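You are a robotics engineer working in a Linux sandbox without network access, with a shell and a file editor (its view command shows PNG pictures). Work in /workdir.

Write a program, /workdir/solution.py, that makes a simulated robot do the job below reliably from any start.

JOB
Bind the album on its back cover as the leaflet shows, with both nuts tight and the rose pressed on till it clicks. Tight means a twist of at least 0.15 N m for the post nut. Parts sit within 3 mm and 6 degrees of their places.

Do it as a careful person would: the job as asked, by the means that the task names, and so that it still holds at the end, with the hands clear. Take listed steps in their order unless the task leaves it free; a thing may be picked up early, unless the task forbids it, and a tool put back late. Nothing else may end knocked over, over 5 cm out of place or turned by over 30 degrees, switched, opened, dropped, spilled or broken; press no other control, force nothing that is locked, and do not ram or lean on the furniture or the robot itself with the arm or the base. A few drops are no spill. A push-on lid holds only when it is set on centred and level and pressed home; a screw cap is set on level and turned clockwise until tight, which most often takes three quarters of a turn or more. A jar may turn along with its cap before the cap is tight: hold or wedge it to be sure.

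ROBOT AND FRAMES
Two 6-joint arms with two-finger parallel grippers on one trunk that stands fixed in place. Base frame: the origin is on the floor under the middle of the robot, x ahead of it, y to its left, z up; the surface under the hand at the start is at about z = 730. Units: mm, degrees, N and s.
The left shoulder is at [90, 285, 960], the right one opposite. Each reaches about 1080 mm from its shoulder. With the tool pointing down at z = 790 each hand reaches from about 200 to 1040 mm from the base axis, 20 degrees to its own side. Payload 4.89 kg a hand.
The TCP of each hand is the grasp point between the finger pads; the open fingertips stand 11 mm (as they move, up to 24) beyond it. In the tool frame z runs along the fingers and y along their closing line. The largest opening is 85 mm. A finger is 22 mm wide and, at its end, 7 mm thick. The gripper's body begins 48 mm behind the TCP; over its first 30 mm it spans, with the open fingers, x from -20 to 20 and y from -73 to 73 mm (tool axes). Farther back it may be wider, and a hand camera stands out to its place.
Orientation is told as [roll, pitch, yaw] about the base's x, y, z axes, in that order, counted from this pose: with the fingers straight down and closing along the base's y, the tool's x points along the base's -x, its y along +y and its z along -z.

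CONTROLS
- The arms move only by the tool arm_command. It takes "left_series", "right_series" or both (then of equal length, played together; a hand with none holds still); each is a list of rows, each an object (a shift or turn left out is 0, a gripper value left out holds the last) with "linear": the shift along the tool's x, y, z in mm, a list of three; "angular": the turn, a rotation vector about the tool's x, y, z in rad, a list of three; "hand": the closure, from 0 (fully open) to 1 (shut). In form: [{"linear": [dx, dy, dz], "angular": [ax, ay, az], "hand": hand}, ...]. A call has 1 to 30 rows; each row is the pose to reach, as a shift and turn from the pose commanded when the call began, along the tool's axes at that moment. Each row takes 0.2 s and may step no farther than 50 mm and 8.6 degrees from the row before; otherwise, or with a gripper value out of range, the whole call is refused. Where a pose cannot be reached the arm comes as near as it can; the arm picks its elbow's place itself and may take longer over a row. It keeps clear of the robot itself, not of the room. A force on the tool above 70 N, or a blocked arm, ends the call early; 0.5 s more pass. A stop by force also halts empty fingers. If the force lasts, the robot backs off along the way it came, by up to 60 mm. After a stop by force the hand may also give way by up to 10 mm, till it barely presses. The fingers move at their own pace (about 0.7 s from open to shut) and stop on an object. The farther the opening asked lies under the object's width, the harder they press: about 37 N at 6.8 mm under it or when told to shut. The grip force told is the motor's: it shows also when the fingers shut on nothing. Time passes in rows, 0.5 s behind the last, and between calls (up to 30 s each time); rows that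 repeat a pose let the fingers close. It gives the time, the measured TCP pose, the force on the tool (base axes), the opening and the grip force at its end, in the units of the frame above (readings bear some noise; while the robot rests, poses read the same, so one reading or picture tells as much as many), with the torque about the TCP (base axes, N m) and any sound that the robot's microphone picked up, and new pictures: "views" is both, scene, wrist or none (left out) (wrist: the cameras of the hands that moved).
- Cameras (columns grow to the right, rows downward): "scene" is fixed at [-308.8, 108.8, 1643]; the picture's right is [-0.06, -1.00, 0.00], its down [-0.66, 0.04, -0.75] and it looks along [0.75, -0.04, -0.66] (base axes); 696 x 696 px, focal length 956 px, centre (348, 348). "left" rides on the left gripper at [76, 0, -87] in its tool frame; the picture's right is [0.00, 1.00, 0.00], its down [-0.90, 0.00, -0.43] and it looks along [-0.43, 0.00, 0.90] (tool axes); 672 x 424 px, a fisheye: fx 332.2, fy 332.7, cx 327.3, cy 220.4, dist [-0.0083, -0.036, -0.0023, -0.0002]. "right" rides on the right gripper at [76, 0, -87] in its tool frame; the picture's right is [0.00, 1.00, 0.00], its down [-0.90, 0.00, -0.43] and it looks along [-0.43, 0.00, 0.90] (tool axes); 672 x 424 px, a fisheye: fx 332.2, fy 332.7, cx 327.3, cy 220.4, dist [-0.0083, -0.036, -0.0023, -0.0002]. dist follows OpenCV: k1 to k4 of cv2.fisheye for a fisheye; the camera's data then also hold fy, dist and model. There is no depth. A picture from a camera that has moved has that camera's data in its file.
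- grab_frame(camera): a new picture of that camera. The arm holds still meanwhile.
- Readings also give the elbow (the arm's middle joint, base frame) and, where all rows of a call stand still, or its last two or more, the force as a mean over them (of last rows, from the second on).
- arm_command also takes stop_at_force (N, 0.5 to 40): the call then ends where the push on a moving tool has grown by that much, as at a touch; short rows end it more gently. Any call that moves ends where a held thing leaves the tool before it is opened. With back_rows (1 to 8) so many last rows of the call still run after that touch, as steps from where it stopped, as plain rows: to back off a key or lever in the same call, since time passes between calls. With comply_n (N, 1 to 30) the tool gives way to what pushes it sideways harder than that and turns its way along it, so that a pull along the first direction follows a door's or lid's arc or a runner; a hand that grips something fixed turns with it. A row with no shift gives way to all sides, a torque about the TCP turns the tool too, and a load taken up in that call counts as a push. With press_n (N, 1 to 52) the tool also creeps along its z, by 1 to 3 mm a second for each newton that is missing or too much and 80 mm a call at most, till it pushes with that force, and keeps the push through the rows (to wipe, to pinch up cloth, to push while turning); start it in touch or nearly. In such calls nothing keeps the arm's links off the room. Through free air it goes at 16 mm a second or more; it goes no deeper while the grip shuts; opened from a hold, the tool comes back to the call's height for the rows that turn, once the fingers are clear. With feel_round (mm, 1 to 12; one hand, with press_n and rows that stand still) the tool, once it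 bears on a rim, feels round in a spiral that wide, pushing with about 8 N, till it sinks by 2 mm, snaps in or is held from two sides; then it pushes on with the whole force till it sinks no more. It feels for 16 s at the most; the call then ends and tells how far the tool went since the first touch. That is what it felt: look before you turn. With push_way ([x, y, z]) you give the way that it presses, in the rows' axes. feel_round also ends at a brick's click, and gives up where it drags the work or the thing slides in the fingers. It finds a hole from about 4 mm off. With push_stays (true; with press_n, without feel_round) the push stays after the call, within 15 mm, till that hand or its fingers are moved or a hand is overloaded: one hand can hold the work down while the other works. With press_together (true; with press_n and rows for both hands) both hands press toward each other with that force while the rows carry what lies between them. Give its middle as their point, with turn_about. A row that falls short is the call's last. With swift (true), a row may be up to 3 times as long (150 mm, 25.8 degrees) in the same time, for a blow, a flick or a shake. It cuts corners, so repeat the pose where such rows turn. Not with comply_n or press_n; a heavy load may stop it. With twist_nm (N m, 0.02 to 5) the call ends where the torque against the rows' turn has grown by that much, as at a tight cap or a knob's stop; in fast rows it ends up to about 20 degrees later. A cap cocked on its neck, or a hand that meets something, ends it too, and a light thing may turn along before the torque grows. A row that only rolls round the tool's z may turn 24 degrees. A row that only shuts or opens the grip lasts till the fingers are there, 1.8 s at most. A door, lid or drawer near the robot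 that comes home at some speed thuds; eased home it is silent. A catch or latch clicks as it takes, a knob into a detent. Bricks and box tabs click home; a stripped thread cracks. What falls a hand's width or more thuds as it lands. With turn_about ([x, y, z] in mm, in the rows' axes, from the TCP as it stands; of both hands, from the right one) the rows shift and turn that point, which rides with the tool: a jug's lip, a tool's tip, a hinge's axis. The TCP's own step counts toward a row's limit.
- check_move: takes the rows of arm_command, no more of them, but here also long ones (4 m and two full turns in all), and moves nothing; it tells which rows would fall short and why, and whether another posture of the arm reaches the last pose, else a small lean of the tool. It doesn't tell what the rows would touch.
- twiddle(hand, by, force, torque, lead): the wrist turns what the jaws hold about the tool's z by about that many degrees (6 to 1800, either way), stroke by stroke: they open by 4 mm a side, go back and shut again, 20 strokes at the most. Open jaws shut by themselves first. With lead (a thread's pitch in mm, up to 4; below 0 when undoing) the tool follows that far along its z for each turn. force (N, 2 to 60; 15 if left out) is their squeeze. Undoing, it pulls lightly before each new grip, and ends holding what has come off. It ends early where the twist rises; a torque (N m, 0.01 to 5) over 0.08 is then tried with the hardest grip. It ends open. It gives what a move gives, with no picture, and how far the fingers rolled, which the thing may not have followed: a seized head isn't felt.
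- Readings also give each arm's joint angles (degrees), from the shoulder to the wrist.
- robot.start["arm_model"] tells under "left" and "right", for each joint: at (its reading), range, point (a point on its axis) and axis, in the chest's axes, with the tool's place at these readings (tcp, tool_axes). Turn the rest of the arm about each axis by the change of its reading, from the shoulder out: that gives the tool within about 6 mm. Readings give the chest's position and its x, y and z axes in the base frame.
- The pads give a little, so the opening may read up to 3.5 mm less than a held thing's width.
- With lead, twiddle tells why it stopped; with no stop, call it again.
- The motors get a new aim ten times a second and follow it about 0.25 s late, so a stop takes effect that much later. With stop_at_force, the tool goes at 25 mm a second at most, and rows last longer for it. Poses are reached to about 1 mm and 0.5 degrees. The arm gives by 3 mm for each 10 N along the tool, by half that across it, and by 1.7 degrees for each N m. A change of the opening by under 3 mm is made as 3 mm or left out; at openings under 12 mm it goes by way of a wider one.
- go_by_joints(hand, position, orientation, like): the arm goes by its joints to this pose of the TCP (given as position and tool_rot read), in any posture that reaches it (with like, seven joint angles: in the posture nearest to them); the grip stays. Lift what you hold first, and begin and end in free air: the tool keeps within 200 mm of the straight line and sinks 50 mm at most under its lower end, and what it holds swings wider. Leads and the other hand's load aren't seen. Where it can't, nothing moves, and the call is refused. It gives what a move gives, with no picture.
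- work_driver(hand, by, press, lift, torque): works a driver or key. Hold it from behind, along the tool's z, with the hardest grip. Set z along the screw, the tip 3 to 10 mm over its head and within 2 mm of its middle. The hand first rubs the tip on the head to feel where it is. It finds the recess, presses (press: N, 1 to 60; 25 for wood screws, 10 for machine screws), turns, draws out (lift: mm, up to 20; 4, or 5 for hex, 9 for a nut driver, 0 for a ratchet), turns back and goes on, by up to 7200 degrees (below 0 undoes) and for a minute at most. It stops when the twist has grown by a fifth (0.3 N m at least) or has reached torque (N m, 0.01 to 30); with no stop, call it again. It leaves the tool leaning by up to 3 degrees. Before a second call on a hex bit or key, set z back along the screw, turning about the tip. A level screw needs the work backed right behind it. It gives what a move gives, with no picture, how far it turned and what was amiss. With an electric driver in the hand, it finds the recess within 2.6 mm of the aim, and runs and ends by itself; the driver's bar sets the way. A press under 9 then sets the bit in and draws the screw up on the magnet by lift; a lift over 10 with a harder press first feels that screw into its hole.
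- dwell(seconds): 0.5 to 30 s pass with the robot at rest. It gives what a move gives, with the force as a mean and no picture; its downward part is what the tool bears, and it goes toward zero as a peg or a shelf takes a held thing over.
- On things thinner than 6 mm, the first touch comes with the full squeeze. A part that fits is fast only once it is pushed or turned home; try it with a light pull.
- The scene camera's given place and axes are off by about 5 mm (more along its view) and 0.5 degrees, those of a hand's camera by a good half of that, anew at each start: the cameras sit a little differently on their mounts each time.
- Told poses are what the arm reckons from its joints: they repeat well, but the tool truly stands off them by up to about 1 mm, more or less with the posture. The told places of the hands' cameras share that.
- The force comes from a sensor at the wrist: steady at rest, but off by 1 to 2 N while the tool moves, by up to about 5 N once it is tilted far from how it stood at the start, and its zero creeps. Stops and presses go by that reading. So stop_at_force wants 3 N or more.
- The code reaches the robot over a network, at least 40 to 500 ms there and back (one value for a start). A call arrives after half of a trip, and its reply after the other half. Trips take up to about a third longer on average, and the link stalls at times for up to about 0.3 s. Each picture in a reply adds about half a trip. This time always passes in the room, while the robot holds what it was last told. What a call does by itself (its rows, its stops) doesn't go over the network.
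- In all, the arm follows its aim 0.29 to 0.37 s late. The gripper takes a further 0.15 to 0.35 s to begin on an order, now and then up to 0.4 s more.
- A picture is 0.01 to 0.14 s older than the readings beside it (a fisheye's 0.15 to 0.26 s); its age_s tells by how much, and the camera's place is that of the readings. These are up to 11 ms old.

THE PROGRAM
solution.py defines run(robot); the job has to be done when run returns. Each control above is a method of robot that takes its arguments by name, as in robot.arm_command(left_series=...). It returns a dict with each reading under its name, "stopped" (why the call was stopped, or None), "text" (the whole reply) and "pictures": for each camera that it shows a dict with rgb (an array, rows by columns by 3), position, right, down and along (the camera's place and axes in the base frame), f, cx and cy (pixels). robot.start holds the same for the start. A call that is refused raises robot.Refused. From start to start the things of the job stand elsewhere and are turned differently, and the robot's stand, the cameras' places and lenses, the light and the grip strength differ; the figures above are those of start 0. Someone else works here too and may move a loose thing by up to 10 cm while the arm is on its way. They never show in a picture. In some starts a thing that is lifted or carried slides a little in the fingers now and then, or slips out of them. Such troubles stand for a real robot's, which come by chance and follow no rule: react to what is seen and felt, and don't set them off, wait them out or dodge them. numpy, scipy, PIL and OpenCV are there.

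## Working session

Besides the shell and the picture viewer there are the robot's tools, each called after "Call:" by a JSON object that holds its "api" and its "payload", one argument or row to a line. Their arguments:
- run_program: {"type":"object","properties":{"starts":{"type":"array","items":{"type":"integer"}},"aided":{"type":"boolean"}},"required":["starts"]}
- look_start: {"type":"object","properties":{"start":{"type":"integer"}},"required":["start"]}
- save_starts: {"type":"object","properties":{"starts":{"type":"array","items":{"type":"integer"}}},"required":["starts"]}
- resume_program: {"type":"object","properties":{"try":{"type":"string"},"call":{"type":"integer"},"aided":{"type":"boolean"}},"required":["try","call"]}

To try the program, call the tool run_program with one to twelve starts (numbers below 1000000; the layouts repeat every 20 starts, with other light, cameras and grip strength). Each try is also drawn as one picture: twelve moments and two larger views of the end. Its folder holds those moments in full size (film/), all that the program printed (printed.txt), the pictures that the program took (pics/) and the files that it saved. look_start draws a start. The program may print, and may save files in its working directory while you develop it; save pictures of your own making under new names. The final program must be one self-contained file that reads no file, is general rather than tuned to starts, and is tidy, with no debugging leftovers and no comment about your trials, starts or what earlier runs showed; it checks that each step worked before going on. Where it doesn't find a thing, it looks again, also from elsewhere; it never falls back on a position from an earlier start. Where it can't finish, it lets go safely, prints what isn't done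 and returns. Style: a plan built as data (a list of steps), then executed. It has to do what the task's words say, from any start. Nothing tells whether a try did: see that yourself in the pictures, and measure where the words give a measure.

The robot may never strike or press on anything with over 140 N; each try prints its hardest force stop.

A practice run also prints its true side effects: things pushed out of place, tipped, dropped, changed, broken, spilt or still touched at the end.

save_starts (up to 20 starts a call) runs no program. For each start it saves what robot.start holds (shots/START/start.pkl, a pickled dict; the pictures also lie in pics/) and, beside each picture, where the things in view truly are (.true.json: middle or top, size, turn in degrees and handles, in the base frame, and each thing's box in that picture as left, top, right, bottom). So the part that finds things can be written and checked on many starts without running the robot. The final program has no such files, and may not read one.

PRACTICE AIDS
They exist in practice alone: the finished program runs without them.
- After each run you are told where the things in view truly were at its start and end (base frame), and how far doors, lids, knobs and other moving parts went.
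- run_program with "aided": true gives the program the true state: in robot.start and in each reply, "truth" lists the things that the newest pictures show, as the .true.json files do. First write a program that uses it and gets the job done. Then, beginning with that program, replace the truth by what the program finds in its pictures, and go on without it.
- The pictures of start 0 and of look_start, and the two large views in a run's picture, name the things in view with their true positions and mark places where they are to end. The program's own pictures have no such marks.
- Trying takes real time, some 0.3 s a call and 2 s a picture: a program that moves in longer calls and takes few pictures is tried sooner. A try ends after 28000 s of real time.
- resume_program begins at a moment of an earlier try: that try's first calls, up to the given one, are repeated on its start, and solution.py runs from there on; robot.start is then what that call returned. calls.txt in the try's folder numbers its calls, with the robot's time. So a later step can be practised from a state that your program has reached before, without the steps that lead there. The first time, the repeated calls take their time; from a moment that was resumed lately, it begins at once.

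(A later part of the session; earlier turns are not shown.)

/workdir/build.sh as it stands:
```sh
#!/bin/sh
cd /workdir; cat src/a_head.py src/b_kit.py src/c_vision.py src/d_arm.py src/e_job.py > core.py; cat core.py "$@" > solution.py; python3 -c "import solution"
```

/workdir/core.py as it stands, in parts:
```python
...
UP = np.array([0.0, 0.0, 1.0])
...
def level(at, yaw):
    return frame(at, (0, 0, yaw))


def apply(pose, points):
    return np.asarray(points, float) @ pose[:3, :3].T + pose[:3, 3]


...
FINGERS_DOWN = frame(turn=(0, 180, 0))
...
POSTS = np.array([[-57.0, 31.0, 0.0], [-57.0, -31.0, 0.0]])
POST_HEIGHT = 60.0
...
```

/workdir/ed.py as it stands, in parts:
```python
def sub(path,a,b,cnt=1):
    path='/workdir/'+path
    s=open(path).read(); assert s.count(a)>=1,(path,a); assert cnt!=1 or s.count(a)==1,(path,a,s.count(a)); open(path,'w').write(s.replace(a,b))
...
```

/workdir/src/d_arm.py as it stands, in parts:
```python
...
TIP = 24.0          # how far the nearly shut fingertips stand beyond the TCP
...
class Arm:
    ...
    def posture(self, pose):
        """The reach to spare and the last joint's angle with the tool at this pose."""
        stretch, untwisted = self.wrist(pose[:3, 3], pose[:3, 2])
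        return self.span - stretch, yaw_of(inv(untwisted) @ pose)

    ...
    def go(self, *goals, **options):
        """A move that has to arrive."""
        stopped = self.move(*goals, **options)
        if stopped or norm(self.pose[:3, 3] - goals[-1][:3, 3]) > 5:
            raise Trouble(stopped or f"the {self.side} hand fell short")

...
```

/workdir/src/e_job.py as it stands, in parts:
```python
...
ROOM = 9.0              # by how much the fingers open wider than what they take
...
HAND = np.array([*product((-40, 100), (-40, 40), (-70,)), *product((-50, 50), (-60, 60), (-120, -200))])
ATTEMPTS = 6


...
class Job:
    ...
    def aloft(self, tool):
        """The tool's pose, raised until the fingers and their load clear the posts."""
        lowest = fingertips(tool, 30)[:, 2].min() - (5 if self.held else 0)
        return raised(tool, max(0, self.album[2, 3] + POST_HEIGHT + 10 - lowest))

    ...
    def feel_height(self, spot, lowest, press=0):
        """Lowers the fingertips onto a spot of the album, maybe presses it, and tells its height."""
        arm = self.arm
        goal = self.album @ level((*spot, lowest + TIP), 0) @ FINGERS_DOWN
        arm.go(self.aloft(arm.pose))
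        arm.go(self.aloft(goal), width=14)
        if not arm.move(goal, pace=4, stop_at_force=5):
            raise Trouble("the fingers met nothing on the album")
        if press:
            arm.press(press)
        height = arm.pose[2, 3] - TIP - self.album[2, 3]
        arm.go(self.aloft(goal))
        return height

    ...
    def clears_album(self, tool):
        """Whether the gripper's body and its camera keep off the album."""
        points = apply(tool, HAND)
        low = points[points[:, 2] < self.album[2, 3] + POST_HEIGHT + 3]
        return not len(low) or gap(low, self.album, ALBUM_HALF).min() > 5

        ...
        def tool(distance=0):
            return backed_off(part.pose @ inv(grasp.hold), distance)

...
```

```bash
cd /workdir && sed -n 300,425p src/e_job.py
```

```text
            return False
        part.pose = found[0].pose
        if tilt_of(part.pose) < 2.5:
            part.pose = level(part.pose[:3, 3], yaw_of(part.pose))
            above_mat = part.pose[2, 3] - self.lying(kind, part.pose)[2, 3]
            if kind.small and -2.5 < above_mat < 4.5:
                part.pose = fit(kind.outline, views[-1:], raised(part.pose, -above_mat), 0.02, 0.02).pose
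        return True

    def take(self, part, grasp):
        """Picks a part up; tells whether it was there to be taken."""
        arm = self.arm

        def tool(distance=0):
            return backed_off(part.pose @ inv(grasp.hold), distance)

        vantage = self.aloft(tool(70))
        if part.kind.small:
            vantage = min((vantage @ frame((0, side, 0)) for side in (-60, 60)),
                          key=lambda pose: abs(arm.radius(pose) - 600) + 1000 * (not arm.reaches(pose)))
        self.travel(self.aloft(vantage), width=max(grasp.width + ROOM, 60))
        far = arm.look()
        if not self.follow(part, [far]):
            return False
        arm.go(self.aloft(tool(70)), tool(25), pace=20, width=grasp.width + ROOM)
        if not self.follow(part, [far, arm.look()]):
            return False
        arm.move(tool(), pace=5, stop_at_force=6)
        short = arm.pose[2, 3] - tool()[2, 3]
        if short > 6.5:
            raise Trouble(f"the fingers met something over the {part.kind.name}")
        self.lift(part, grasp.width, grasp.direct and short < 3)
        self.check_hold()
        return True

    def lift(self, part, width, direct):
        """Shuts the fingers on a part and raises it over the posts."""
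        arm = self.arm
        arm.stay(width=0)
        self.grasp = Grasp(arm, inv(arm.pose) @ part.pose, width, direct)
        if not is_gripping(self.grasp):
            raise Trouble(f"the fingers missed the {part.kind.name}")
        self.held, self.loose = part, [other for other in self.loose if other is not part]
        arm.go(raised(arm.pose, 8), self.aloft(arm.pose), pace=20)

    def check_hold(self):
        """Sees how the held part sits in the fingers, where it may have slid or tipped."""
        kind, view = self.held.kind, self.arm.look()
        if not is_gripping(self.grasp):
            raise Trouble(f"the {kind.name} has left the hand")
        lean = 0.3 if kind.small else 10
        best = fit(kind.outline, [view], self.held_pose(), 3, lean)
        for tip in (0, 10, -10, 20, -20):
            if best.support > (0.6 if tip else 0.85):
                break
            plane = view.tool @ frame((0, 0, 20), (0, tip, 0)) @ frame((0, 0, -20)) @ self.grasp.hold
            for guess in search(kind.outline, [view], plane, (14, 14), kind.turns(20), 2):
                other = fit(kind.outline, [view], guess, 3, lean)
                best = other if other.support > best.support + (0.25 if tip else 0.05) else best
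        if best.support < 0.35:
            raise Trouble(f"the {kind.name} is not seen in the hand")
        risen = best.pose[2, 3] - self.held_pose()[2, 3]
        if kind.small and (abs(risen) < 1.8 or best.support < 0.8):
            best = fit(kind.outline, [view], raised(best.pose, -risen), 0.05, lean)
        self.grasp = self.grasp._replace(hold=inv(view.tool) @ best.pose)

    def carrying(self, pose):
        """The tool's pose that brings the held part to this pose."""
        return pose @ inv(self.grasp.hold)

    def held_pose(self):
        return self.arm.pose @ self.grasp.hold

    def release(self):
        self.held = None
        self.arm.stay(width=self.grasp.width + ROOM)

    def withdraw(self):
        self.arm.move(self.aloft(backed_off(self.arm.pose, 15)), pace=20)

    def free_places(self, part):
        """Poses on the mat where the part would lie clear of everything, the nearest first."""
        kind, here = part.kind, inv(self.album) @ part.pose
        spans = [np.linspace(-half, half, int(half / 8) + 2) for half in np.maximum(kind.half, 28)]
        body = np.array([(x, y, 0) for x, y in product(*spans)])
        spots = np.array([(x, y, kind.depth - COVER_DEPTH) for x, y in product(
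            *(np.arange(middle - half, middle + half, 15) for middle, half in zip(*MAT)))])
        places = []
        for turn in range(-180, 180, 20):
            yaw = yaw_of(here) + turn
            points = spots[:, None] + apply(level((0, 0, 0), yaw), body)
            on_mat = gap(points, frame((*MAT[0], 0)), MAT[1]).max(1) < 0
            room = self.crowding(apply(self.album, points), part).min(1)
            places += [(norm(spot - here[:3, 3]) + abs(turn) / 2, self.album @ level(spot, yaw))
                       for spot in spots[on_mat & (room > 8)]]
        return [pose for _, pose in sorted(places, key=lambda place: place[0])]

    def set_down(self):
        """Lays the held part on a free spot where the arm can take it from straight above."""
        arm, kind = self.arm, self.held.kind
        for place in self.free_places(self.held):
            tool = self.carrying(place)
            again = [place @ level(np.add(kind.grip, TIP * UP), turn) @ FINGERS_DOWN
                     for turn in kind.fitting[:2] if turn in kind.widths]
            if (arm.radius(place) > NEAREST and arm.reaches(tool) and arm.reaches(self.aloft(tool))
                    and any(arm.reaches(pose, 35) for pose in again)
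                    and arm.can_go(self.aloft(arm.pose), self.aloft(tool), tool)):
                self.travel(raised(tool, 12), pace=25)
                arm.move(raised(tool, -0.5), pace=3, stop_at_force=5)
                self.loose.append(Part(kind, self.held_pose()))
                self.release()
                return self.withdraw()
        raise Trouble(f"there is no room to set the {kind.name} down")

    def examine(self, kind, spot):
        """The pose of a small part near a spot, seen from all sides, or None."""
        x, y, _ = apply(inv(self.album), spot)
        views = [self.look_from(x - back * sine(turn + 90), y - back * sine(turn), 96, turn)
                 for turn, back in ((0, -70), (0, 25), (90, 25), (180, 25), (270, 25))]
        for upright in recognise(kind, views[1:], frame(spot), (10, 10), 2, sure=0.8):
            return upright.pose
        return fit_body(kind, views, spot)

    def take_by_the_belt(self, kind, pose):
        """Takes an overturned part across its rim, with its top toward the camera's side."""
        arm, top, middle = self.arm, pose[:3, 2], apply(pose, kind.body.belt)
```

```bash
cd /workdir && cat src/a_head.py src/b_kit.py
```

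```text
"""Binds the post-bound album: stacks the sheets and spacers on the back cover's
posts, screws both nuts tight and presses the rose onto the front cover.

Units are mm, degrees and N. A pose is a 4 x 4 matrix in the base frame. A part's
own frame lies in the middle of its top face, with x away from the album's spine.
"""
from collections import namedtuple
from dataclasses import dataclass
from itertools import product

import cv2
import numpy as np
from numpy.linalg import inv, norm
from scipy import fft, ndimage
from scipy.spatial.transform import Rotation


class Trouble(Exception):
    """A step did not go as it should."""


# ---------------------------------------------------------------- geometry

UP = np.array([0.0, 0.0, 1.0])


def frame(at=(0, 0, 0), turn=(0, 0, 0)):
    """The pose with this origin and this rotation vector."""
    pose = np.eye(4)
    pose[:3, :3] = cv2.Rodrigues(np.radians(np.array(turn, float)))[0]
    pose[:3, 3] = at
    return pose


def level(at, yaw):
    return frame(at, (0, 0, yaw))


def apply(pose, points):
    return np.asarray(points, float) @ pose[:3, :3].T + pose[:3, 3]


def raised(pose, height):
    return frame(height * UP) @ pose


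def unit(vectors):
    return vectors / norm(vectors, axis=-1, keepdims=True)


def sine(angle):
    return np.sin(np.radians(angle))


def yaw_of(pose):
    return np.degrees(np.arctan2(pose[1, 0] - pose[0, 1], pose[0, 0] + pose[1, 1]))


def tilt_of(pose):
    return np.degrees(np.arccos(np.clip(pose[2, 2], -1, 1)))


def turn_of(pose):
    return Rotation.from_matrix(pose[:3, :3]).as_rotvec(degrees=True)


def apart(a, b):
    """Horizontal distance between two poses."""
    return norm(a[:2, 3] - b[:2, 3])


FINGERS_DOWN = frame(turn=(0, 180, 0))


# ---------------------------------------------------------------- the kit

MAT_TOP = 736.0
MAT_DEPTH = 6.0
COVER_DEPTH = 3.5       # from the mat to where the fingers feel the back cover
MAT = (np.array([0.0, -30.0]), np.array([360.0, 160.0]))    # middle, half size (album's frame)
POSTS = np.array([[-57.0, 31.0, 0.0], [-57.0, -31.0, 0.0]])
POST_HEIGHT = 60.0
SPINE = (-57, 0)        # midway between the posts
PITCH = 1.0             # of the posts' thread
TIGHT = 0.22            # N m; the twist that the nuts are given
STUD_HEIGHT = 5.0

# Mixes of red, green and blue that fall where an edge is crossed outward.
WARM = (1.0, 0.0, -0.4)
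LIGHT = (0.45, 0.45, 0.45)
CREAM = (0.5, 0.7, -0.5)
BROWN = (1.0, 0.0, -1.0)

Outline = namedtuple("Outline", "points normals mixes groups faint")


def outline(*edges, faint=()):
    """Gathers the samples of some edges; bright light may wipe out the faint ones."""
    rows = [row + (group, group >= len(edges))
            for group, edge in enumerate((*edges, *faint)) for row in edge]
    return Outline(*(np.array(column) for column in zip(*rows)))


def line(start, end, mix, step=3):
    """Samples of a straight edge whose outside lies to the right."""
    start, run = np.array(start + (0,), float), np.subtract(end + (0,), start + (0,))
    count = int(norm(run) / step)
    return [(start + run * (k + 0.5) / count, np.cross(unit(run), UP), mix) for k in range(count)]


def arc(middle, radius, mix, angles=range(0, 360, 18)):
    """Samples of a round edge; a negative radius makes it a hole."""
    ways = [level((0, 0, 0), angle)[:3, 0] for angle in angles]
    return [(middle + radius * way, way, mix) for way in ways]


def petal(start, tip, end):
    """Samples of a third of an ellipse through three points of a petal's rim."""
    middle = np.add(start, end) - tip
    axes = np.array([tip - middle, np.subtract(end, start) / np.sqrt(3), UP])
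    return [(middle + way @ axes, unit(np.cross(np.cross(UP, way) @ axes, UP)), mix)
            for _, way, mix in arc(middle, 1, CREAM, range(-60, 61, 12))]


def sheet_outline(tint, pale, photo):
    """tint falls from a sheet's paper to what it lies on, pale from its spine and photo to the paper."""
    spine = (line((-42, 48), (-64, 48), WARM) + line((-68, 44), (-68, -44), WARM)
             + line((-64, -48), (-42, -48), WARM))
    paper = [line((-38, -48), (64, -48), tint), line((68, -44), (68, 44), tint),
             line((64, 48), (-38, 48), tint), line((-40, -46), (-40, 46), pale)]
    if photo:
        paper.append(line((18, -35), (60, -35), pale) + line((62, -33), (62, 33), pale)
                     + line((60, 35), (18, 35), pale))
    return outline(spine, *(arc(post, -3.5, WARM) for post in POSTS), faint=paper)


BACK_COVER = outline(line((-38, -48), (48, -48), BROWN), line((68, -28), (68, 28), BROWN),
                     line((48, 48), (-38, 48), BROWN), line((-68, 28), (-68, -28), WARM),
                     line((-40, -46), (-40, 46), LIGHT))
HOLDERS = outline(line((-76.4, -32), (-76.4, -55), WARM) + line((-75, -56.4), (-52, -56.4), WARM),
                  line((52, -56.4), (75, -56.4), WARM) + line((76.4, -55), (76.4, -32), WARM),
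                  line((76.4, 32), (76.4, 55), WARM) + line((75, 56.4), (52, 56.4), WARM),
                  line((-52, 56.4), (-75, 56.4), WARM) + line((-76.4, 55), (-76.4, 32), WARM))
SPACER = outline(line((10, -45), (10, 45), WARM), line((8, 48), (-8, 48), WARM, 2),
                 line((-10, 45), (-10, -45), WARM), line((-8, -48), (8, -48), WARM, 2),
                 arc((0, 31, 0), -3.5, WARM), arc((0, -31, 0), -3.5, WARM))
NUT = outline(arc((0, 0, 0), 10.7, WARM, range(0, 360, 10)), arc((0, 0, 0), -3.1, WARM))
NUT_UNDERSIDE = outline(arc((0, 0, 0), 10.7, WARM, range(0, 360, 10)), arc((0, 0, 3), -3.1, WARM))
ROSE = outline(petal((0.0, 17.0, -1.5), (-8.5, 17.3, 0.4), (-11.1, 12.0, 0.1))
               + petal((11.6, 13.5, -1.1), (8.2, 16.7, 1.2), (3.7, 16.6, 1.7))
               + petal((15.9, 0.6, -1.7), (16.6, 7.3, 1.0), (12.6, 9.5, 2.0))
               + petal((8.6, -14.2, 0.0), (14.7, -10.7, 1.6), (15.2, -6.6, 0.5))
               + petal((-4.9, -14.0, -1.0), (-0.6, -17.2, 1.4), (3.2, -14.9, 1.1))
               + petal((-14.8, -7.0, 0.6), (-13.0, -11.7, 0.8), (-9.0, -14.0, 1.1))
               + petal((-16.2, 6.8, 0.4), (-19.2, 1.7, 0.5), (-17.7, -2.6, 1.2)))


Body = namedtuple("Body", "points belt tilts")


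def round_body(rims, belt, tilts):
    """A body with rims (radius, height) that is widest at belt and may lie overturned at tilts."""
    points = [point for radius, z in rims for point, _, _ in arc((0, 0, z), radius, None)]
    return Body(np.array(points), belt * UP, tilts)


@dataclass(frozen=True, eq=False)
class Kind:
    """What is known about one kind of part."""
    name: str
    outline: Outline
    half: tuple         # half of its length and width
    depth: float        # from its frame down to its underside
    grip: tuple         # where the fingertips go
    widths: dict        # the grip's width for each turn of the hand about that point
    fitting: tuple      # the turns in which it can be put on the album
    repeat: int = 360   # the turn after which it looks the same
    guises: tuple = ()  # rotations that a first match of its outline may overlook
    waist: float = 0    # how far along y from the grip its handle is widest
    body: Body = None   # the round shape of a small part, which may roll over

    @property
    def small(self):
        """Too small for a picture to tell its height and tilt well."""
        return self.body is not None

    def turns(self, reach):
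        """The range of turns worth trying when its own is known to within reach."""
        return (-reach, reach + 1) if self.repeat > 1 else (0, 1)


def page(name, tint, pale, widths, waist=0):
    return Kind(name, sheet_outline(tint, pale, True), (68, 48), 2, (2, 0, 1.2), widths, (0, 15, -15),
                waist=waist)


ANY_TURN = tuple(range(-165, 181, 15))
KINDS = {kind.name: kind for kind in (
    page("green page", (-0.5, 1.0, -0.5), (1, 0, 0), dict.fromkeys(range(-150, 181, 30), 26)),
    page("yellow page", (0.5, 0.5, -0.8), (0, 0, 1), dict.fromkeys(ANY_TURN, 26)),
    page("pink page", (1.0, -0.6, 0.0), (0, 1.3, 0), {0: 24, 180: 24, 90: 26, -90: 26}, 4.5),
    page("blue page", (-0.7, 0.0, 1.0), (1, 0, 0), dict.fromkeys(ANY_TURN, 24)),
    Kind("front cover", sheet_outline((1.0, -0.6, -0.5), (0, 1, 0), False), (68, 48), 3, (6, -8, 1.2),
         {0: 20, 180: 20, 90: 44, -90: 44}, (0,)),
    Kind("spacer", SPACER, (10, 48), 9, (0, 0, -7.5), {90: 20, -90: 20}, (90, -90), 180,
         guises=((0, 20, 0), (0, -20, 0))),
    Kind("nut", NUT, (11, 11), 12, (0, 0, -9.5), dict.fromkeys(ANY_TURN, 22), ANY_TURN, 1,
         body=round_body(((11, 0), (11, -9), (6, -12)), -4.5, (90, 180))),
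    Kind("rose", ROSE, (18, 18), 11, (0, 0, -9), dict.fromkeys(ANY_TURN, 31), ANY_TURN,
         guises=tuple((0, 0, 360 * k / 7) for k in range(1, 7)),
         body=round_body(((7, 8), (17.5, 1), (7, -11)), -1, (0, 45, 90, 135, 180))),
)}


# The colour of each sheet's paper, measured against its cream spine.
SHADES = {"back cover": (1, 0.75, 0.67), "front cover": (1, 0.43, 0.6), "green page": (0.6, 1, 0.63),
          "yellow page": (1, 1, 0.6), "pink page": (1, 0.77, 1), "blue page": (0.38, 0.65, 1)}
```

```bash
cd /workdir && ./tr 024_start16 200 | head -70; cat dev/drop.py; ls runs/024_start16 runs/024_start16/film
```

```text
[6]   >  {saf: 5} [731.0, -22.2, 763.6] [0.2, -0.4, 1.2] [0.06, 0.02, 0.0] 13.9 [' touch']
[7]   felt ((5, 0), -12) -5.79
[18] cal left (728.05 -20.57 739.60|0.0 0.0 -45.2) (75.85 -0.47 -86.48|-25.9 -0.3 90.2)
[25]   >  {saf: 5} [732.5, -26.2, 764.1] [0.0, -0.1, 1.5] [0.03, 0.02, 0.01] 13.7 [' touch']
[26]   felt ((5, 0), -12) 0.50
[37] cal right (728.17 -21.34 740.10|0.0 0.0 -45.1) (77.11 -1.01 -80.96|-25.6 0.1 90.0)
[48] survey gre(606.05 239.53 737.38|0.1 -0.3 24.8) yel(876.34 -261.26 738.22|0.1 0.2 -49.2) pin(992.85 -163.02 738.13|-0.1 -0.4 97.5) blu(457.66 151.92 738.31|0.1 -0.5 139.5) fro(636.00 -112.83 738.3
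[48] DONE find the kit t 101.0
[49] CHOOSE green page right direct (-2.00 0.00 -25.20|0.0 0.0 0.0)
[51]   follow True (606.27 239.67 738.24|0.0 0.0 24.7) s1.00
[53]   follow True (606.33 239.62 738.32|0.0 0.0 24.8) s1.00
[56]   lifted (608.00 240.70 839.60|-179.9 0.1 -154.8) 25.9
[57]   hold (-1.87 0.11 -25.19|-0.0 0.4 -0.3) s0.65 w 25.9 F [-0.6  0.2 -0.4] at (-271.11 98.16 74.31|-0.1 0.3 70.0)
[59] PRINT put on the green page: TEST DROP
[64] LOOKFOR green page (-27.05 9.01 72.21|-0.0 0.2 7.0) -> (-69.55 5.25 34.70|46.4 -3.5 -0.0)
[65] CHOOSE green page right direct (-2.00 0.00 -25.20|0.0 0.0 0.0)
[67]   follow True (683.60 31.80 776.24|46.0 -3.2 -44.8) s0.99
[69]   follow False (683.60 31.80 776.24|46.0 -3.2 -44.8) s0.61
[73] LOOKFOR green page (-69.11 5.94 36.14|46.0 -3.2 0.3) -> (-68.77 10.37 35.77|46.6 -2.6 0.1)
[74] CHOOSE green page right direct (-2.00 0.00 -25.20|0.0 0.0 0.0)
[76]   follow True (687.22 34.80 776.02|45.9 -2.6 -45.0) s0.97
[78]   follow False (687.22 34.80 776.02|45.9 -2.6 -45.0) s0.60
[82] LOOKFOR green page (-68.68 10.63 35.92|45.9 -2.6 0.1) -> (-67.78 16.27 35.69|46.6 -2.5 -1.0)
[83] CHOOSE green page right direct (-2.00 0.00 -25.20|0.0 0.0 0.0)
[85]   follow True (692.33 38.54 776.25|46.4 -2.2 -45.9) s0.98
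[87]   follow False (692.33 38.54 776.25|46.4 -2.2 -45.9) s0.60
[91] LOOKFOR green page (-67.71 16.89 36.15|46.4 -2.2 -0.8) -> (-67.34 21.54 35.62|46.5 -3.3 -2.0)
[92] CHOOSE green page right direct (-2.00 0.00 -25.20|0.0 0.0 0.0)
[94]   follow True (696.42 41.65 776.14|46.2 -3.0 -46.9) s0.98
[96]   follow False (696.42 41.65 776.14|46.2 -3.0 -46.9) s0.65
[100] LOOKFOR green page (-67.03 21.98 36.04|46.2 -3.0 -1.8) -> (-66.16 27.17 35.56|46.7 -2.5 -1.5)
[101] CHOOSE green page right direct (-2.00 0.00 -25.20|0.0 0.0 0.0)
[103]   follow True (700.90 44.94 776.16|46.1 -2.2 -46.5) s0.97
[105]   follow False (700.90 44.94 776.16|46.1 -2.2 -46.5) s0.64
[105] PRINT put on the green page: the green page could not be taken
[110] LOOKFOR green page (-66.20 27.48 36.06|46.1 -2.2 -1.4) -> (-65.76 32.16 36.61|46.9 -2.4 -1.9)
[111] CHOOSE green page right direct (-2.00 0.00 -25.20|0.0 0.0 0.0)
[113]   follow True (705.29 48.11 776.25|46.2 -2.3 -47.1) s0.98
[115]   follow False (705.29 48.11 776.25|46.2 -2.3 -47.1) s0.64
[119] LOOKFOR green page (-65.35 32.82 36.15|46.2 -2.3 -2.0) -> (-64.25 37.49 34.86|46.4 -3.0 -2.9)
[120] CHOOSE green page right direct (-2.00 0.00 -25.20|0.0 0.0 0.0)
[122]   follow True (709.60 50.96 775.92|46.4 -2.6 -47.8) s0.97
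[124]   follow False (709.60 50.96 775.92|46.4 -2.6 -47.8) s0.62
[128] LOOKFOR green page (-64.33 37.89 35.82|46.4 -2.6 -2.7) -> (-63.84 41.68 35.72|46.6 -3.0 -3.4)
[129] CHOOSE green page right direct (-2.00 0.00 -25.20|0.0 0.0 0.0)
[131]   follow True (712.95 53.50 775.97|46.1 -2.8 -48.5) s0.98
[133]   follow False (712.95 53.50 775.97|46.1 -2.8 -48.5) s0.64
[137] LOOKFOR green page (-63.76 42.05 35.87|46.1 -2.8 -3.4) -> (-62.70 45.62 35.94|46.7 -3.0 -4.4)
[138] CHOOSE green page right direct (-2.00 0.00 -25.20|0.0 0.0 0.0)
[140]   follow True (716.52 55.23 776.12|46.4 -2.8 -49.5) s0.98
[142]   follow False (716.52 55.23 776.12|46.4 -2.8 -49.5) s0.66
[146] LOOKFOR green page (-62.46 45.80 36.02|46.4 -2.8 -4.4) -> (-61.59 49.72 35.46|46.6 -2.9 -5.3)
[147] CHOOSE green page right direct (-2.00 0.00 -25.20|0.0 0.0 0.0)
[149]   follow True (720.20 57.69 776.28|46.2 -2.7 -50.3) s0.99
[151]   follow False (720.20 57.69 776.28|46.2 -2.7 -50.3) s0.63
[151] PRINT put on the green page: the green page could not be taken
[156] LOOKFOR green page (-61.61 50.14 36.18|46.2 -2.7 -5.2) -> (-60.53 55.48 35.59|46.7 -3.1 -5.7)
[157] CHOOSE green page right direct (-2.00 0.00 -25.20|0.0 0.0 0.0)
[159]   follow True (725.09 60.62 776.11|46.4 -2.8 -50.8) s0.98
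[161]   follow False (725.09 60.62 776.11|46.4 -2.8 -50.8) s0.64
[165] LOOKFOR green page (-60.24 55.68 36.01|46.4 -2.8 -5.7) -> (-60.00 59.96 35.86|46.7 -3.2 -6.4)
[166] CHOOSE green page right direct (-2.00 0.00 -25.20|0.0 0.0 0.0)
[168]   follow True (728.68 63.66 776.36|46.2 -3.0 -51.3) s0.98
[170]   follow False (728.68 63.66 776.36|46.2 -3.0 -51.3) s0.62
[174] LOOKFOR green page (-59.85 60.36 36.26|46.2 -3.0 -6.2) -> (-57.33 64.43 35.60|46.8 -1.0 -8.2)
[175] CHOOSE green page right direct (-2.00 0.00 -25.20|0.0 0.0 0.0)
[177]   follow True (733.38 64.95 776.59|46.6 -0.6 -52.9) s0.97
[179]   follow False (733.38 64.95 776.59|46.6 -0.6 -52.9) s0.59
[183] LOOKFOR green page (-57.45 64.60 36.49|46.6 -0.6 -7.8) -> (-56.72 69.10 35.85|47.0 -1.0 -8.3)
[184] CHOOSE green page right relay (-4.48 2.00 -27.12|-16.0 0.0 -90.0)
_cmd=Arm.command; _R=[]; _DROPS={}
def _command(s,poses,width,**o):
    j=_JOB[0]
    if not _R: _R.append(np.random.default_rng(int(abs(s.mount[:3,3].sum())*1000)))
    R=_R[0]; name=_CUR[0].name
    high=[k for k,p in enumerate(poses) if j.held and p[2,3]>j.album[2,3]+75]
    if j.held and width is None and not o and len(poses)>3 and high and norm(poses[-1][:3,3]-s.pose[:3,3])>30 and _DROPS.get(name,0)<1 and R.random()<(0.15 if apart(poses[-1],s.pose)<5 else 0.6):
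        k=R.choice(high); _DROPS[name]=_DROPS.get(name,0)+1
        ser=s.series(poses[:k+1]+poses[k:k+1]*3); rows=list(ser.values())[0]
        for r in rows[max(k-1,high[0]):]: r['hand']=1-(j.grasp.width+16)/85
        s.reply=s.robot.arm_command(**ser); _cmd(s,[s.pose],0)
        s.reply=dict(s.reply,stopped='TEST DROP'); return
    _cmd(s,poses,width,**o)
Arm.command=_command
_p2=print
def print(*a):
    global _print
    keep=_print
    if 'TEST DROP' in str(a[0]): _print=lambda *a:None
    _p2(*a); _print=keep
runs/024_start16:
calls.txt
film
film.png
log.pkl
pics
printed.txt
solution.py
trace.txt

runs/024_start16/film:
00_0s.png
01_38s.png
02_63s.png
03_98s.png
04_148s.png
05_191s.png
06_270s.png
07_336s.png
08_463s.png
09_635s.png
10_705s.png
11_799s.png
```

```bash
cd /workdir && ls runs/024_start16/pics | head -40 && sed -n 60,72p runs/024_start16/calls.txt | cut -c1-250; cat src/c_vision.py
```

```text
000_left.json
000_left.png
000_right.json
000_right.png
000_scene.json
000_scene.png
004_left.json
004_left.png
011_left.json
011_left.png
014_left.json
014_left.png
016_left.json
016_left.png
021_left.json
021_left.png
024_left.json
024_left.png
029_right.json
029_right.png
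037_right.json
037_right.png
040_right.json
040_right.png
042_right.json
042_right.png
047_right.json
047_right.png
050_right.json
050_right.png
054_right.json
054_right.png
056_right.json
056_right.png
059_right.json
059_right.png
061_right.json
061_right.png
064_right.json
064_right.png
60 126.8 s arm_command
61 129.5 s arm_command
62 130.4 s arm_command
63 132.4 s arm_command
64 133.4 s arm_command
65 138.6 s check_move
66 141.7 s arm_command
67 142.6 s arm_command
68 144.2 s arm_command
69 145.2 s arm_command
70 147.8 s arm_command
71 148.7 s arm_command
72 150.7 s arm_command

# ---------------------------------------------------------------- seeing

WHITE = 242     # a pixel this bright in all colours is over-exposed


def told_pose(picture):
    axes = np.column_stack([picture["right"], picture["down"], picture["along"]])
    return frame(picture["position"], Rotation.from_matrix(axes).as_rotvec(degrees=True))


def finger_hulls(width):
    """Corner points, in the tool's frame, of convex bodies that enclose the fingers."""
    pad = width / 2
    tip = np.sqrt(57.2 ** 2 - (pad - 6) ** 2) - 33
    bodies = [[(12, pad - 0.5, pad + 9, tip + 1), (14, pad - 0.5, pad + 19, tip - 40)],
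              [(20, pad - 2, pad + 32, tip - 36), (20, min(pad, 10), 73, -70)]]
    return [np.array([(x, side * y, z) for half, inner, outer, z in body
                      for x in (-half, half) for y in (inner, outer)])
            for body in bodies for side in (-1, 1)]


class View:
    """A picture, the pose of its camera and a mask of where it shows the room."""

    def __init__(self, picture, tool=None, mount=None, width=None):
        self.picture, self.tool = picture, tool
        self.rgb = picture["rgb"].astype(np.float32)
        self.pose = told_pose(picture) if tool is None else tool @ mount
        self.clear = np.zeros(self.rgb.shape[:2], np.uint8)
        self.clear[3:-3, 3:-3] = 1
        if tool is not None:
            rows, columns = np.indices(self.clear.shape)
            self.clear[np.hypot(columns - picture["cx"], rows - picture["cy"]) > 0.96 * picture["f"]] = 0
            for hull in finger_hulls(width):
                corners = self.project(apply(tool, hull)).round().astype(np.int32)
                cv2.fillConvexPoly(self.clear, cv2.convexHull(corners), 0)

    def project(self, points, pose=None):
        pose, lens = self.pose if pose is None else pose, self.picture
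        local = (points - pose[:3, 3]) @ pose[:3, :3]
        if lens.get("model") == "fisheye":
            radius = np.maximum(norm(local[..., :2], axis=-1), 1e-9)
            angle = np.arctan2(radius, local[..., 2])
            scale = angle * np.polyval([*lens["dist"][::-1], 1], np.minimum(angle, 1.2) ** 2) / radius
        else:
            scale = 1 / np.maximum(local[..., 2], 1)
        focal = lens["f"], lens.get("fy", lens["f"])
        return local[..., :2] * scale[..., None] * focal + (lens["cx"], lens["cy"])

    def spot(self, pixel, height):
        """Roughly where a hand camera's ray through a pixel comes down to this height."""
        x, y = np.degrees((pixel - (self.picture["cx"], self.picture["cy"])) / self.picture["f"])
        ray = (self.pose @ frame(turn=(-y, x, 0)))[:3, 2]
        return self.pose[:3, 3] + ray * (height - self.pose[2, 3]) / min(ray[2], -0.01)

    def colours(self, pixels):
        return cv2.remap(self.rgb, pixels.astype(np.float32), None, cv2.INTER_CUBIC)

    def shows(self, pixels):
        spot = np.clip(pixels.round(), 0, np.array(self.clear.shape[::-1]) - 1).astype(int)
        return self.clear[spot[..., 1], spot[..., 0]] > 0


def slopes(views, plane, half, cell):
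    """The colour gradient, as x + iy, on a grid in a plane; steep views count the most."""
    steps = [np.arange(-int(h / cell), int(h / cell) + 1) * cell for h in half]
    x, y = np.meshgrid(*steps)
    points = apply(plane, np.dstack([x, y, 0 * x]))
    total, weights = 0, 1e-9
    for view in views:
        pixels = view.project(points)
        image = cv2.GaussianBlur(view.colours(pixels), (0, 0), 0.7)
        steepness = np.maximum(unit(view.pose[:3, 3] - points) @ plane[:3, 2], 0)
        weight = (ndimage.binary_erosion(view.shows(pixels), iterations=2) * steepness ** 12)[..., None]
        total = total + weight * (np.gradient(image, axis=1) + 1j * np.gradient(image, axis=0))
        weights = weights + weight
    return total / weights


def search(shape, views, plane, reach, turns, count):
    """The poses in a plane, within reach of its origin, where an outline matches best."""
    size = norm(shape.points[:, :2], axis=1).max()
    cell = 1 + size / 45
    gradient = slopes(views, plane, np.add(reach, size + 3 * cell), cell)
    rows, columns = gradient.shape[:2]
    padded = fft.next_fast_len(rows), fft.next_fast_len(columns)
    mixes, mix_of = np.unique(shape.mixes, axis=0, return_inverse=True)
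    fields = np.moveaxis(gradient @ mixes.T, 2, 0)
    spectra = fft.fft2((-fields / (abs(fields) + 6)).astype(np.complex64), padded)
    best, best_turn = np.zeros((rows, columns)), np.zeros((rows, columns))
    for turn in np.arange(*turns, np.degrees(2 * cell / size)):
        turned = level((0, 0, 0), turn)
        spots = (apply(turned, shape.points) / cell).round().astype(int)
        stencil = np.zeros(spectra.shape, np.complex64)
        np.add.at(stencil, (mix_of.ravel(), spots[:, 1], spots[:, 0]),
                  apply(turned, shape.normals) @ (1, 1j, 0))
        score = fft.ifft2((spectra * fft.fft2(stencil).conj()).sum(0)).real[:rows, :columns]
        best_turn[score > best] = turn
        best = np.maximum(best, score)
    y, x = (np.indices(best.shape) - np.array([rows // 2, columns // 2])[:, None, None]) * cell
    best[(abs(x) > reach[0]) | (abs(y) > reach[1])] = 0
    peaks = (best == ndimage.maximum_filter(best, 7)) & (best > 0.12 * len(shape.points))
    ranked = sorted(zip(-best[peaks], x[peaks], y[peaks], best_turn[peaks]))
    return [plane @ level((px, py, 0), turn) for _, px, py, turn in ranked[:count]]


Edges = namedtuple("Edges", "pixels normals weights brighter shown")


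def find_edges(shape, view, pose, reach):
    """Looks across each sample of an outline for its edge, up to reach pixels away."""
    pixels = view.project(apply(pose, shape.points))
    along = unit(view.project(apply(pose, shape.points + 0.1 * np.cross(UP, shape.normals))) - pixels)
    outward = view.project(apply(pose, shape.points + 0.1 * shape.normals)) - pixels
    normals = unit(outward - along * (outward * along).sum(1, keepdims=True))
    offsets = np.arange(-reach - 1.5, reach + 1.6, 0.5)
    across = pixels[:, None] + normals[:, None] * offsets[:, None]
    colours = sum(view.colours(across + side * along[:, None]) for side in (-1, 0, 1)) / 3
    drops = (colours[:, :-4] + colours[:, 1:-3] - colours[:, 3:-1] - colours[:, 4:]) / 3
    fall = (drops * shape.mixes[:, None]).sum(2)
    before, here, after = fall[:, :-2], fall[:, 1:-1], fall[:, 2:]
    offsets = offsets[3:-3]
    strength = here * (here >= before) * (here > after) * view.shows(across[:, 3:-3])
    best = np.arange(len(pixels)), np.argmax(strength * np.exp(-0.5 * (offsets / reach) ** 2), 1)
    bend = np.minimum((before - 2 * here + after)[best], -1e-6)
    offset = offsets[best[1]] + np.clip(0.25 * (before - after)[best] / bend, -0.5, 0.5)
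    shown = view.shows(pixels) & ~(shape.faint & (colours.min((1, 2)) > WHITE))
    return Edges(pixels + normals * offset[:, None], normals,
                 shown * np.clip((strength[best] - 3) / 10, 0, 1),
                 np.tanh(drops[:, 1:-1][best].mean(1) / 20), shown)


def misfit(edges, pixels, glare):
    """How far, in pixels, the edges lie from the outline; glare widens what is bright."""
    return ((pixels - edges.pixels) * edges.normals).sum(1) + glare * edges.brighter


def adjust(residuals, values, slack, weights, tolerance):
    """Robust least squares; slack is the spread expected of each value."""
    for _ in range(4):
        errors = residuals(values)
        slope = np.array([(residuals(values + step) - errors) * 1e3
                          for step in 1e-3 * np.eye(len(values))])
        trusted = slope * 5 * weights / (1 + (errors / tolerance) ** 2) ** 2
        values = values - np.linalg.solve(trusted @ slope.T + np.diag(slack ** -2.0),
                                          trusted @ errors + values / slack ** 2)
    return values


Sighting = namedtuple("Sighting", "pose support")


def support_of(shape, edges, errors):
    """The share of an outline that the pictures bear out; a missing side counts heavily."""
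    shown = np.array([e.shown for e in edges])
    borne = (np.array([e.weights for e in edges]) > 0.1) & (abs(errors).reshape(shown.shape) < 1.1)
    if shown.any(0).mean() < 0.4:
        return 0.0
    seen, hits = (np.bincount(shape.groups, mask.sum(0)) for mask in (shown, borne))
    return min(hits.sum() / seen.sum(), 0.45 + min(hits[seen > 15] / seen[seen > 15], default=1))


def fit(shape, views, guess, lift, lean, reaches=(8, 4, 2, 2)):
    """Fits an outline's pose to the pictures; its height and tilt may be off by lift and lean."""
    values = np.zeros(7)
    for reach in reaches:
        edges = [find_edges(shape, view, guess @ frame(values[:3], values[3:6]), reach)
                 for view in views]

        def residuals(v):
            points = apply(guess @ frame(v[:3], v[3:6]), shape.points)
            return np.concatenate([misfit(e, view.project(points), v[6])
                                   for e, view in zip(edges, views)])

        weights = np.concatenate([e.weights for e in edges]) * (2 / reach) ** 2
        values = adjust(residuals, values, np.array([9, 9, lift, lean, lean, 5, 0.1]), weights, reach / 2)
    return Sighting(guess @ frame(values[:3], values[3:6]), support_of(shape, edges, residuals(values)))


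def sheet_at(pose, views):
    """The name of the sheet that has the colour seen at this pose; None if it is all white."""
    paper = [(x, y, 0) for x in range(-37, 14, 2) for y in range(-44, 45, 2) if np.hypot(x - 2, y) > 15]
    spine = [(x, y, 0) for x in (-50, -47) for y in range(-42, 43, 6)]
    shades = []
    for view in views:
        spots, eye = np.array(paper), apply(inv(pose), view.pose[:3, 3])
        spots = spots[norm((spots + (eye - spots) * 9 / eye[2])[:, :2] - (2, 0), axis=1) > 15]
        seen, cream = (view.colours(pixels[None])[0][view.shows(pixels)].clip(1)
                       for pixels in (view.project(apply(pose, spots)), view.project(apply(pose, spine))))
        if len(cream):
            shades += list(seen[seen.min(1) < WHITE] / np.median(cream, 0))
    if len(shades) < 8:
        return None
    shade = np.median(shades / np.max(shades, 1, keepdims=True), 0)
    return min(SHADES, key=lambda name: norm((shade - SHADES[name]) * (1, 2, 1)))


def recognise(kind, views, plane, reach, count, turns=None, sure=0.75):
    """Sightings of a kind of part in or near a plane, the surest first."""
    found = []
    for guess in search(kind.outline, views, plane, reach, turns or (0, kind.repeat), count):
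        points = apply(guess, kind.outline.points)
        near = sorted((v for v in views if v.shows(v.project(points)).mean() > 0.4),
                      key=lambda v: apart(v.pose, guess))[:2]
        if not near:
            continue
        lean = 1 if kind.small else 10
        best = max((fit(kind.outline, near, guess @ frame(turn=turn), 3, lean, (5, 3, 2, 2))
                    for turn in ((0, 0, 0),) + kind.guises), key=lambda sighting: sighting.support)
        if kind.outline is NUT and fit(NUT_UNDERSIDE, near, guess, 3, lean).support > best.support + 0.1:
            continue
        name = sheet_at(best.pose, near) if kind.name in SHADES and best.support > sure else kind.name
        if best.support > sure and name in (kind.name, None):
            found.append(best if name else best._replace(support=sure))
    return sorted(found, key=lambda sighting: -sighting.support)


Blob = namedtuple("Blob", "rim spot size")


def blobs(view, height):
    """The small things below a hand camera that are more yellow than what they lie on."""
    _, green, blue = np.moveaxis(cv2.GaussianBlur(view.rgb, (0, 0), 0.7), 2, 0)
    yellow = (100 + 200 * (green - blue) / (green + blue + 20)).clip(0, 200).astype(np.uint8)
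    mask = (yellow > cv2.medianBlur(yellow, 121) + 20) * view.clear
    mask = cv2.morphologyEx(mask, cv2.MORPH_CLOSE, np.ones((3, 3)))
    found = []
    for rim in cv2.findContours(mask, cv2.RETR_LIST, cv2.CHAIN_APPROX_SIMPLE)[0]:
        middle, sides, _ = cv2.minAreaRect(rim)
        spot = view.spot(np.array(middle), height)
        ray = view.pose[:3, 3] - spot
        short, long = np.sort(sides) * norm(ray) / view.picture["f"]
        if unit(ray)[2] > 0.65 and short > 7 and 17 < long < 48 and cv2.contourArea(rim, True) < 0:
            found.append(Blob(rim[:, 0], spot, long))
    return found


def fit_body(kind, views, spot):
    """The pose in which a round body near a spot has the silhouettes seen, or None."""
    ways = np.array([way[:2] for _, way, _ in arc((0, 0, 0), 1, None)]).T
    seen = [(view, (blob.rim @ ways).max(0)) for view in views for blob in blobs(view, spot[2])
            if norm(blob.spot - spot) < 14]
    if len(seen) < 3:
        return None

    def attempt(way, tilt):
        def pose_of(v):
            return level(spot + v[:3], way + v[3]) @ frame(turn=(0, tilt, 0))

        def residuals(v):
            points = apply(pose_of(v), kind.body.points)
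            return np.concatenate([(view.project(points) @ ways).max(0) + v[4] - extent
                                   for view, extent in seen])

        values = np.zeros(5)
        for tolerance in (20, 3):
            values = adjust(residuals, values, np.array([9, 9, 9, 5, 0.05]), 1, tolerance)
        return np.sqrt(np.mean(residuals(values).clip(-5, 5) ** 2)), pose_of(values)

    error, pose = min((attempt(way, tilt) for way in range(0, 360, 60) for tilt in kind.body.tilts),
                      key=lambda result: result[0])
    return pose if error < 2.4 else None


def back_cover_in(view, near):
    """The back cover's pose as a single picture tells it."""
    guesses = search(BACK_COVER, [view], near, (45, 45), (-12, 13), 3)
    best = max((fit(BACK_COVER, [view], guess, 3, 1, (4, 3, 2)) for guess in guesses),
               key=lambda sighting: sighting.support, default=Sighting(None, 0))
    if best.support < 0.6:
        raise Trouble("the back cover is not under the hand")
    return best.pose


def calibrate(views, mount, album):
    """Fits a hand camera's mount and the back cover's pose to views from several sides."""
    edges = [find_edges(BACK_COVER, view, back_cover_in(view, album), 2) for view in views]

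    def residuals(v):
        points = apply(album @ level((*v[6:8], 0), v[8]), BACK_COVER.points)
        camera = mount @ frame(v[:3], v[3:6])
        return np.concatenate([misfit(e, view.project(points, view.tool @ camera), v[9])
                               for e, view in zip(edges, views)])

    values, slack = np.zeros(10), np.array([3, 3, 3, 1, 1, 1, 10, 10, 5, 0.3])
    for tolerance in (30, 3, 1):
        values = adjust(residuals, values, slack, np.concatenate([e.weights for e in edges]), tolerance)
    if support_of(BACK_COVER, edges, residuals(values)) < 0.75:
        raise Trouble("the views of the back cover do not agree")
    return mount @ frame(values[:3], values[3:6]), album @ level((*values[6:8], 0), values[8])
```

View /workdir/runs/024_start16/film/04_148s.png

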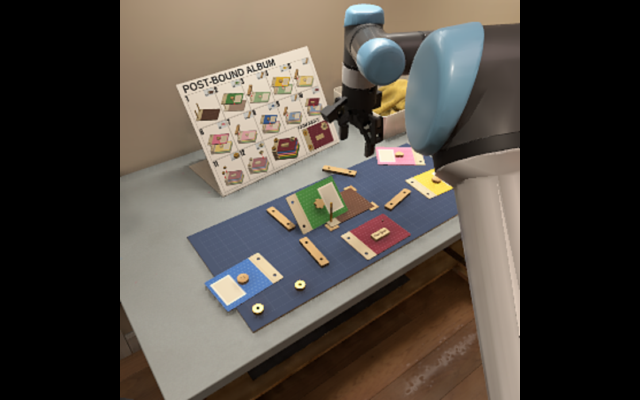

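```bash
cd /workdir && cat ed.py && cat dev/trace.py && cat > /tmp/e.py <<'EOF'
from ed import *
sub(J,'''        goal = self.album @ level((*spot, lowest + TIP), 0) @ FINGERS_DOWN
''','''        goal = min((self.album @ level((*spot, lowest + TIP), turn) @ FINGERS_DOWN for turn in (90, -90)),
                   key=lambda pose: abs(arm.posture(pose)[1]))
''')
sub(J,'''        """Whether the gripper's body and its camera keep off the album."""
        points = apply(tool, HAND)
''','''        """Whether the fingers keep off the posts, and the gripper's body and camera off the album."""
        x, y, z = apply(inv(tool) @ self.album, SHAFTS).T
        if np.any((z < TIP) & (abs(x) < np.interp(z, (-12, 0), (24, 17))) & (abs(y) < 60 - z)):
            return False
        points = apply(tool, HAND)
''')
sub(J,'''ATTEMPTS = 6
''','''SHAFTS = np.array([post + share * POST_HEIGHT * UP for post in POSTS for share in np.linspace(0, 1, 7)])
ATTEMPTS = 6
''')
sub(J,'''        arm.go(self.aloft(tool(70)), tool(25), pace=20, width=grasp.width + ROOM)
''','''        arm.go(self.aloft(tool(70)), pace=20, width=grasp.width + ROOM)
        arm.go(tool(25), pace=5, stop_at_force=6)
''')
EOF
./py /tmp/e.py && ./build.sh dev/trace.py
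```

```text
def sub(path,a,b,cnt=1):
    path='/workdir/'+path
    s=open(path).read(); assert s.count(a)>=1,(path,a); assert cnt!=1 or s.count(a)==1,(path,a,s.count(a)); open(path,'w').write(s.replace(a,b))
def between(path,a,b,new):
    path='/workdir/'+path
    s=open(path).read(); i=s.index(a); j=s.index(b,i) if b else len(s); open(path,'w').write(s[:i]+new+s[j:])
A,B,C,D,J,T='src/a_head.py','src/b_kit.py','src/c_vision.py','src/d_arm.py','src/e_job.py','dev/trace.py'

# ======== development tracing (not part of the final program)
import pickle, time as _time
np.set_printoptions(precision=2, suppress=True, linewidth=200)
_LOG=[]; _T=[]; _N=[0]; _JOB=[]
def tr(*a): _T.append('[%d] '%_N[0]+' '.join(str(x) for x in a))
def ps(T): return '(%.2f %.2f %.2f|%.1f %.1f %.1f)'%(*T[:3,3],*Rotation.from_matrix(T[:3,:3]).as_euler('xyz',degrees=True))
class _Spy:
    def __init__(s,r): s._r=r; s.start=r.start; s.Refused=r.Refused
    def __getattr__(s,n):
        f=getattr(s._r,n)
        def g(**k):
            _N[0]+=1; r=f(**k)
            if n in('twiddle',) or r.get('stopped') or 'press_n' in k or 'twist_nm' in k or 'sound' in r['text'] or 'heard' in r['text']:
                h=k.get('hand') or ('left' if 'left_series' in k else 'right')
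                tr('  >',n,{a:b for a,b in k.items() if 'series' not in a},r.get(h+'_position'),r.get(h+'_wrist_force'),r.get(h+'_torque'),r.get(h+'_width'),[l.replace("the force on the tool changed by as much as was asked; the commanded pose now lies on the row's line, as far along as the tool got",'touch') for l in r['text'].split('\n') if not l.startswith(('left_','right_','chest','clock')) and 'joints allow' not in l])
            return r
        return g
def _wrap(cls,name,after):
    f=getattr(cls,name)
    def g(self,*a,**k):
        r=f(self,*a,**k); after(self,r,*a); return r
    setattr(cls,name,g)
def _look(s,v):
    j=_JOB[0]
    _LOG.append(dict(n=_N[0],side=s.side,pic={**v.picture,'rgb':cv2.imencode('.png',v.picture['rgb'])[1]},tool=v.tool,mount=s.mount,width=s.reading('width'),album=j.album,held=j.held and j.held.kind.name,hold=j.grasp and j.grasp.hold,stack=j.stack))
_wrap(Arm,'look',_look)
_wrap(Job,'__init__',lambda s,r,*a:_JOB.append(s))
_wrap(Job,'measure_album',lambda s,r:tr('cal',s.arm.side,ps(s.arm.album),ps(s.arm.mount)))
_wrap(Job,'survey',lambda s,r,*a:tr('survey',*[p.kind.name[:3]+ps(p.pose) for p in s.loose]))
_wrap(Job,'choose',lambda s,r,*a:tr('CHOOSE',r[0].kind.name,r[1].arm.side,'direct' if r[1].direct else 'relay',ps(FINGERS_DOWN@r[1].hold)))
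_S=[]
_fit=fit
def fit(*a,**k):
    r=_fit(*a,**k); _S.append(r.support); return r
def _sup():
    m=max(_S[-8:],default=0); _S.clear(); return 's%.2f'%m
_wrap(Job,'follow',lambda s,r,p,v:tr('  follow',r,ps(p.pose),_sup()))
_wrap(Job,'check_hold',lambda s,r:tr('  hold',ps(FINGERS_DOWN@s.grasp.hold),_sup(),'w',s.arm.reading('width'),'F',s.arm.reading('wrist_force'),'at',ps(inv(s.album)@s.held_pose())))
_wrap(Job,'line_up',lambda s,r,g:tr('  lined',ps(inv(g)@s.held_pose())))
_wrap(Job,'feel_height',lambda s,r,*a:tr('  felt',a,'%.2f'%r))
_STATE={}
def _done(s,r,p):
    tr('DONE' if r else 'FAILED',p.name,'t',s.arm and s.arm.reply['clock'])
    _STATE[_N[0]]=_state(s,p,1)
def _state(s,p,done):
    return dict(arm=s.arm.side,arms={a.side:(a.mount,a.album) for a in s.arms},album=s.album,stack=s.stack,loose=[(q.kind.name,q.pose) for q in s.loose],wanted=[k.name for k in s.wanted],nutted=list(s.nutted),
      next=[q.name for q in PLAN+[LEAVE]].index(p.name)+done,held=s.held and (s.held.kind.name,s.held.pose),lost=s.lost and (s.lost.kind.name,s.lost.pose),grasp=s.grasp and tuple(s.grasp)[1:])
_CUR=[None]; _co=Job.carry_out
def _carry(s,p): _CUR[0]=p; return _co(s,p)
Job.carry_out=_carry
_wrap(Job,'carry_out',_done)
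_wrap(Job,'front_cover',lambda s,r:tr('  cover',ps(inv(s.album)@r),_sup(),s.stack))
_wrap(Job,'nut_height',lambda s,r,*a:tr('  nut height %.2f'%r,_sup()))
_wrap(Job,'press_spine',lambda s,r,k:tr('  spine %.1f'%r))
_wrap(Job,'examine',lambda s,r,k,p:tr('EXAMINE',k.name,p,r is not None and (ps(r),tilt_of(r))))
_wrap(Job,'lift',lambda s,r,*a:tr('  lifted',ps(s.arm.pose),s.arm.reading('width')))
_wrap(Job,'tip_upward',lambda s,r:tr('  tipped',r))
_wrap(Job,'spot',lambda s,r,p,v:tr('LOOKFOR',p.kind.name,ps(inv(s.album)@p.pose),'->',r and ps(inv(s.album)@r.pose)))
_print=print
def print(*a):
    if _JOB and _JOB[0].arm and _CUR[0] and _N[0] not in _STATE: _STATE[_N[0]]=_state(_JOB[0],_CUR[0],0)
    tr('PRINT',*a); _print('[%d]'%_N[0],*[str(x)[:150] for x in a])
def restore(job,st):
    for a in job.arms:
        m,al=st['arms'][a.side]; a.mount=np.array(m); a.album=None if al is None else np.array(al)
        if a.side==st['arm']: job.arm=a
    job.album=np.array(st['album']);job.stack=st['stack'];job.loose=[Part(KINDS[n],np.array(p)) for n,p in st['loose']];job.wanted=[KINDS[n] for n in st['wanted']]
    job.nutted=st.get('nutted',[])
    for k in('held','lost'):
        if st.get(k): setattr(job,k,Part(KINDS[st[k][0]],np.array(st[k][1])))
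    if st.get('grasp'): job.grasp=Grasp(job.arm,np.array(st['grasp'][0]),*st['grasp'][1:])
_run=run
def run(robot):
    t0=_time.process_time()
    try: globals().get('experiment',_run)(_Spy(robot))
    finally:
        tr('cpu',_time.process_time()-t0)
        open('trace.txt','w').write('\n'.join(_T)+'\n'); pickle.dump(dict(log=_LOG,state=_STATE),open('log.pkl','wb'))
```

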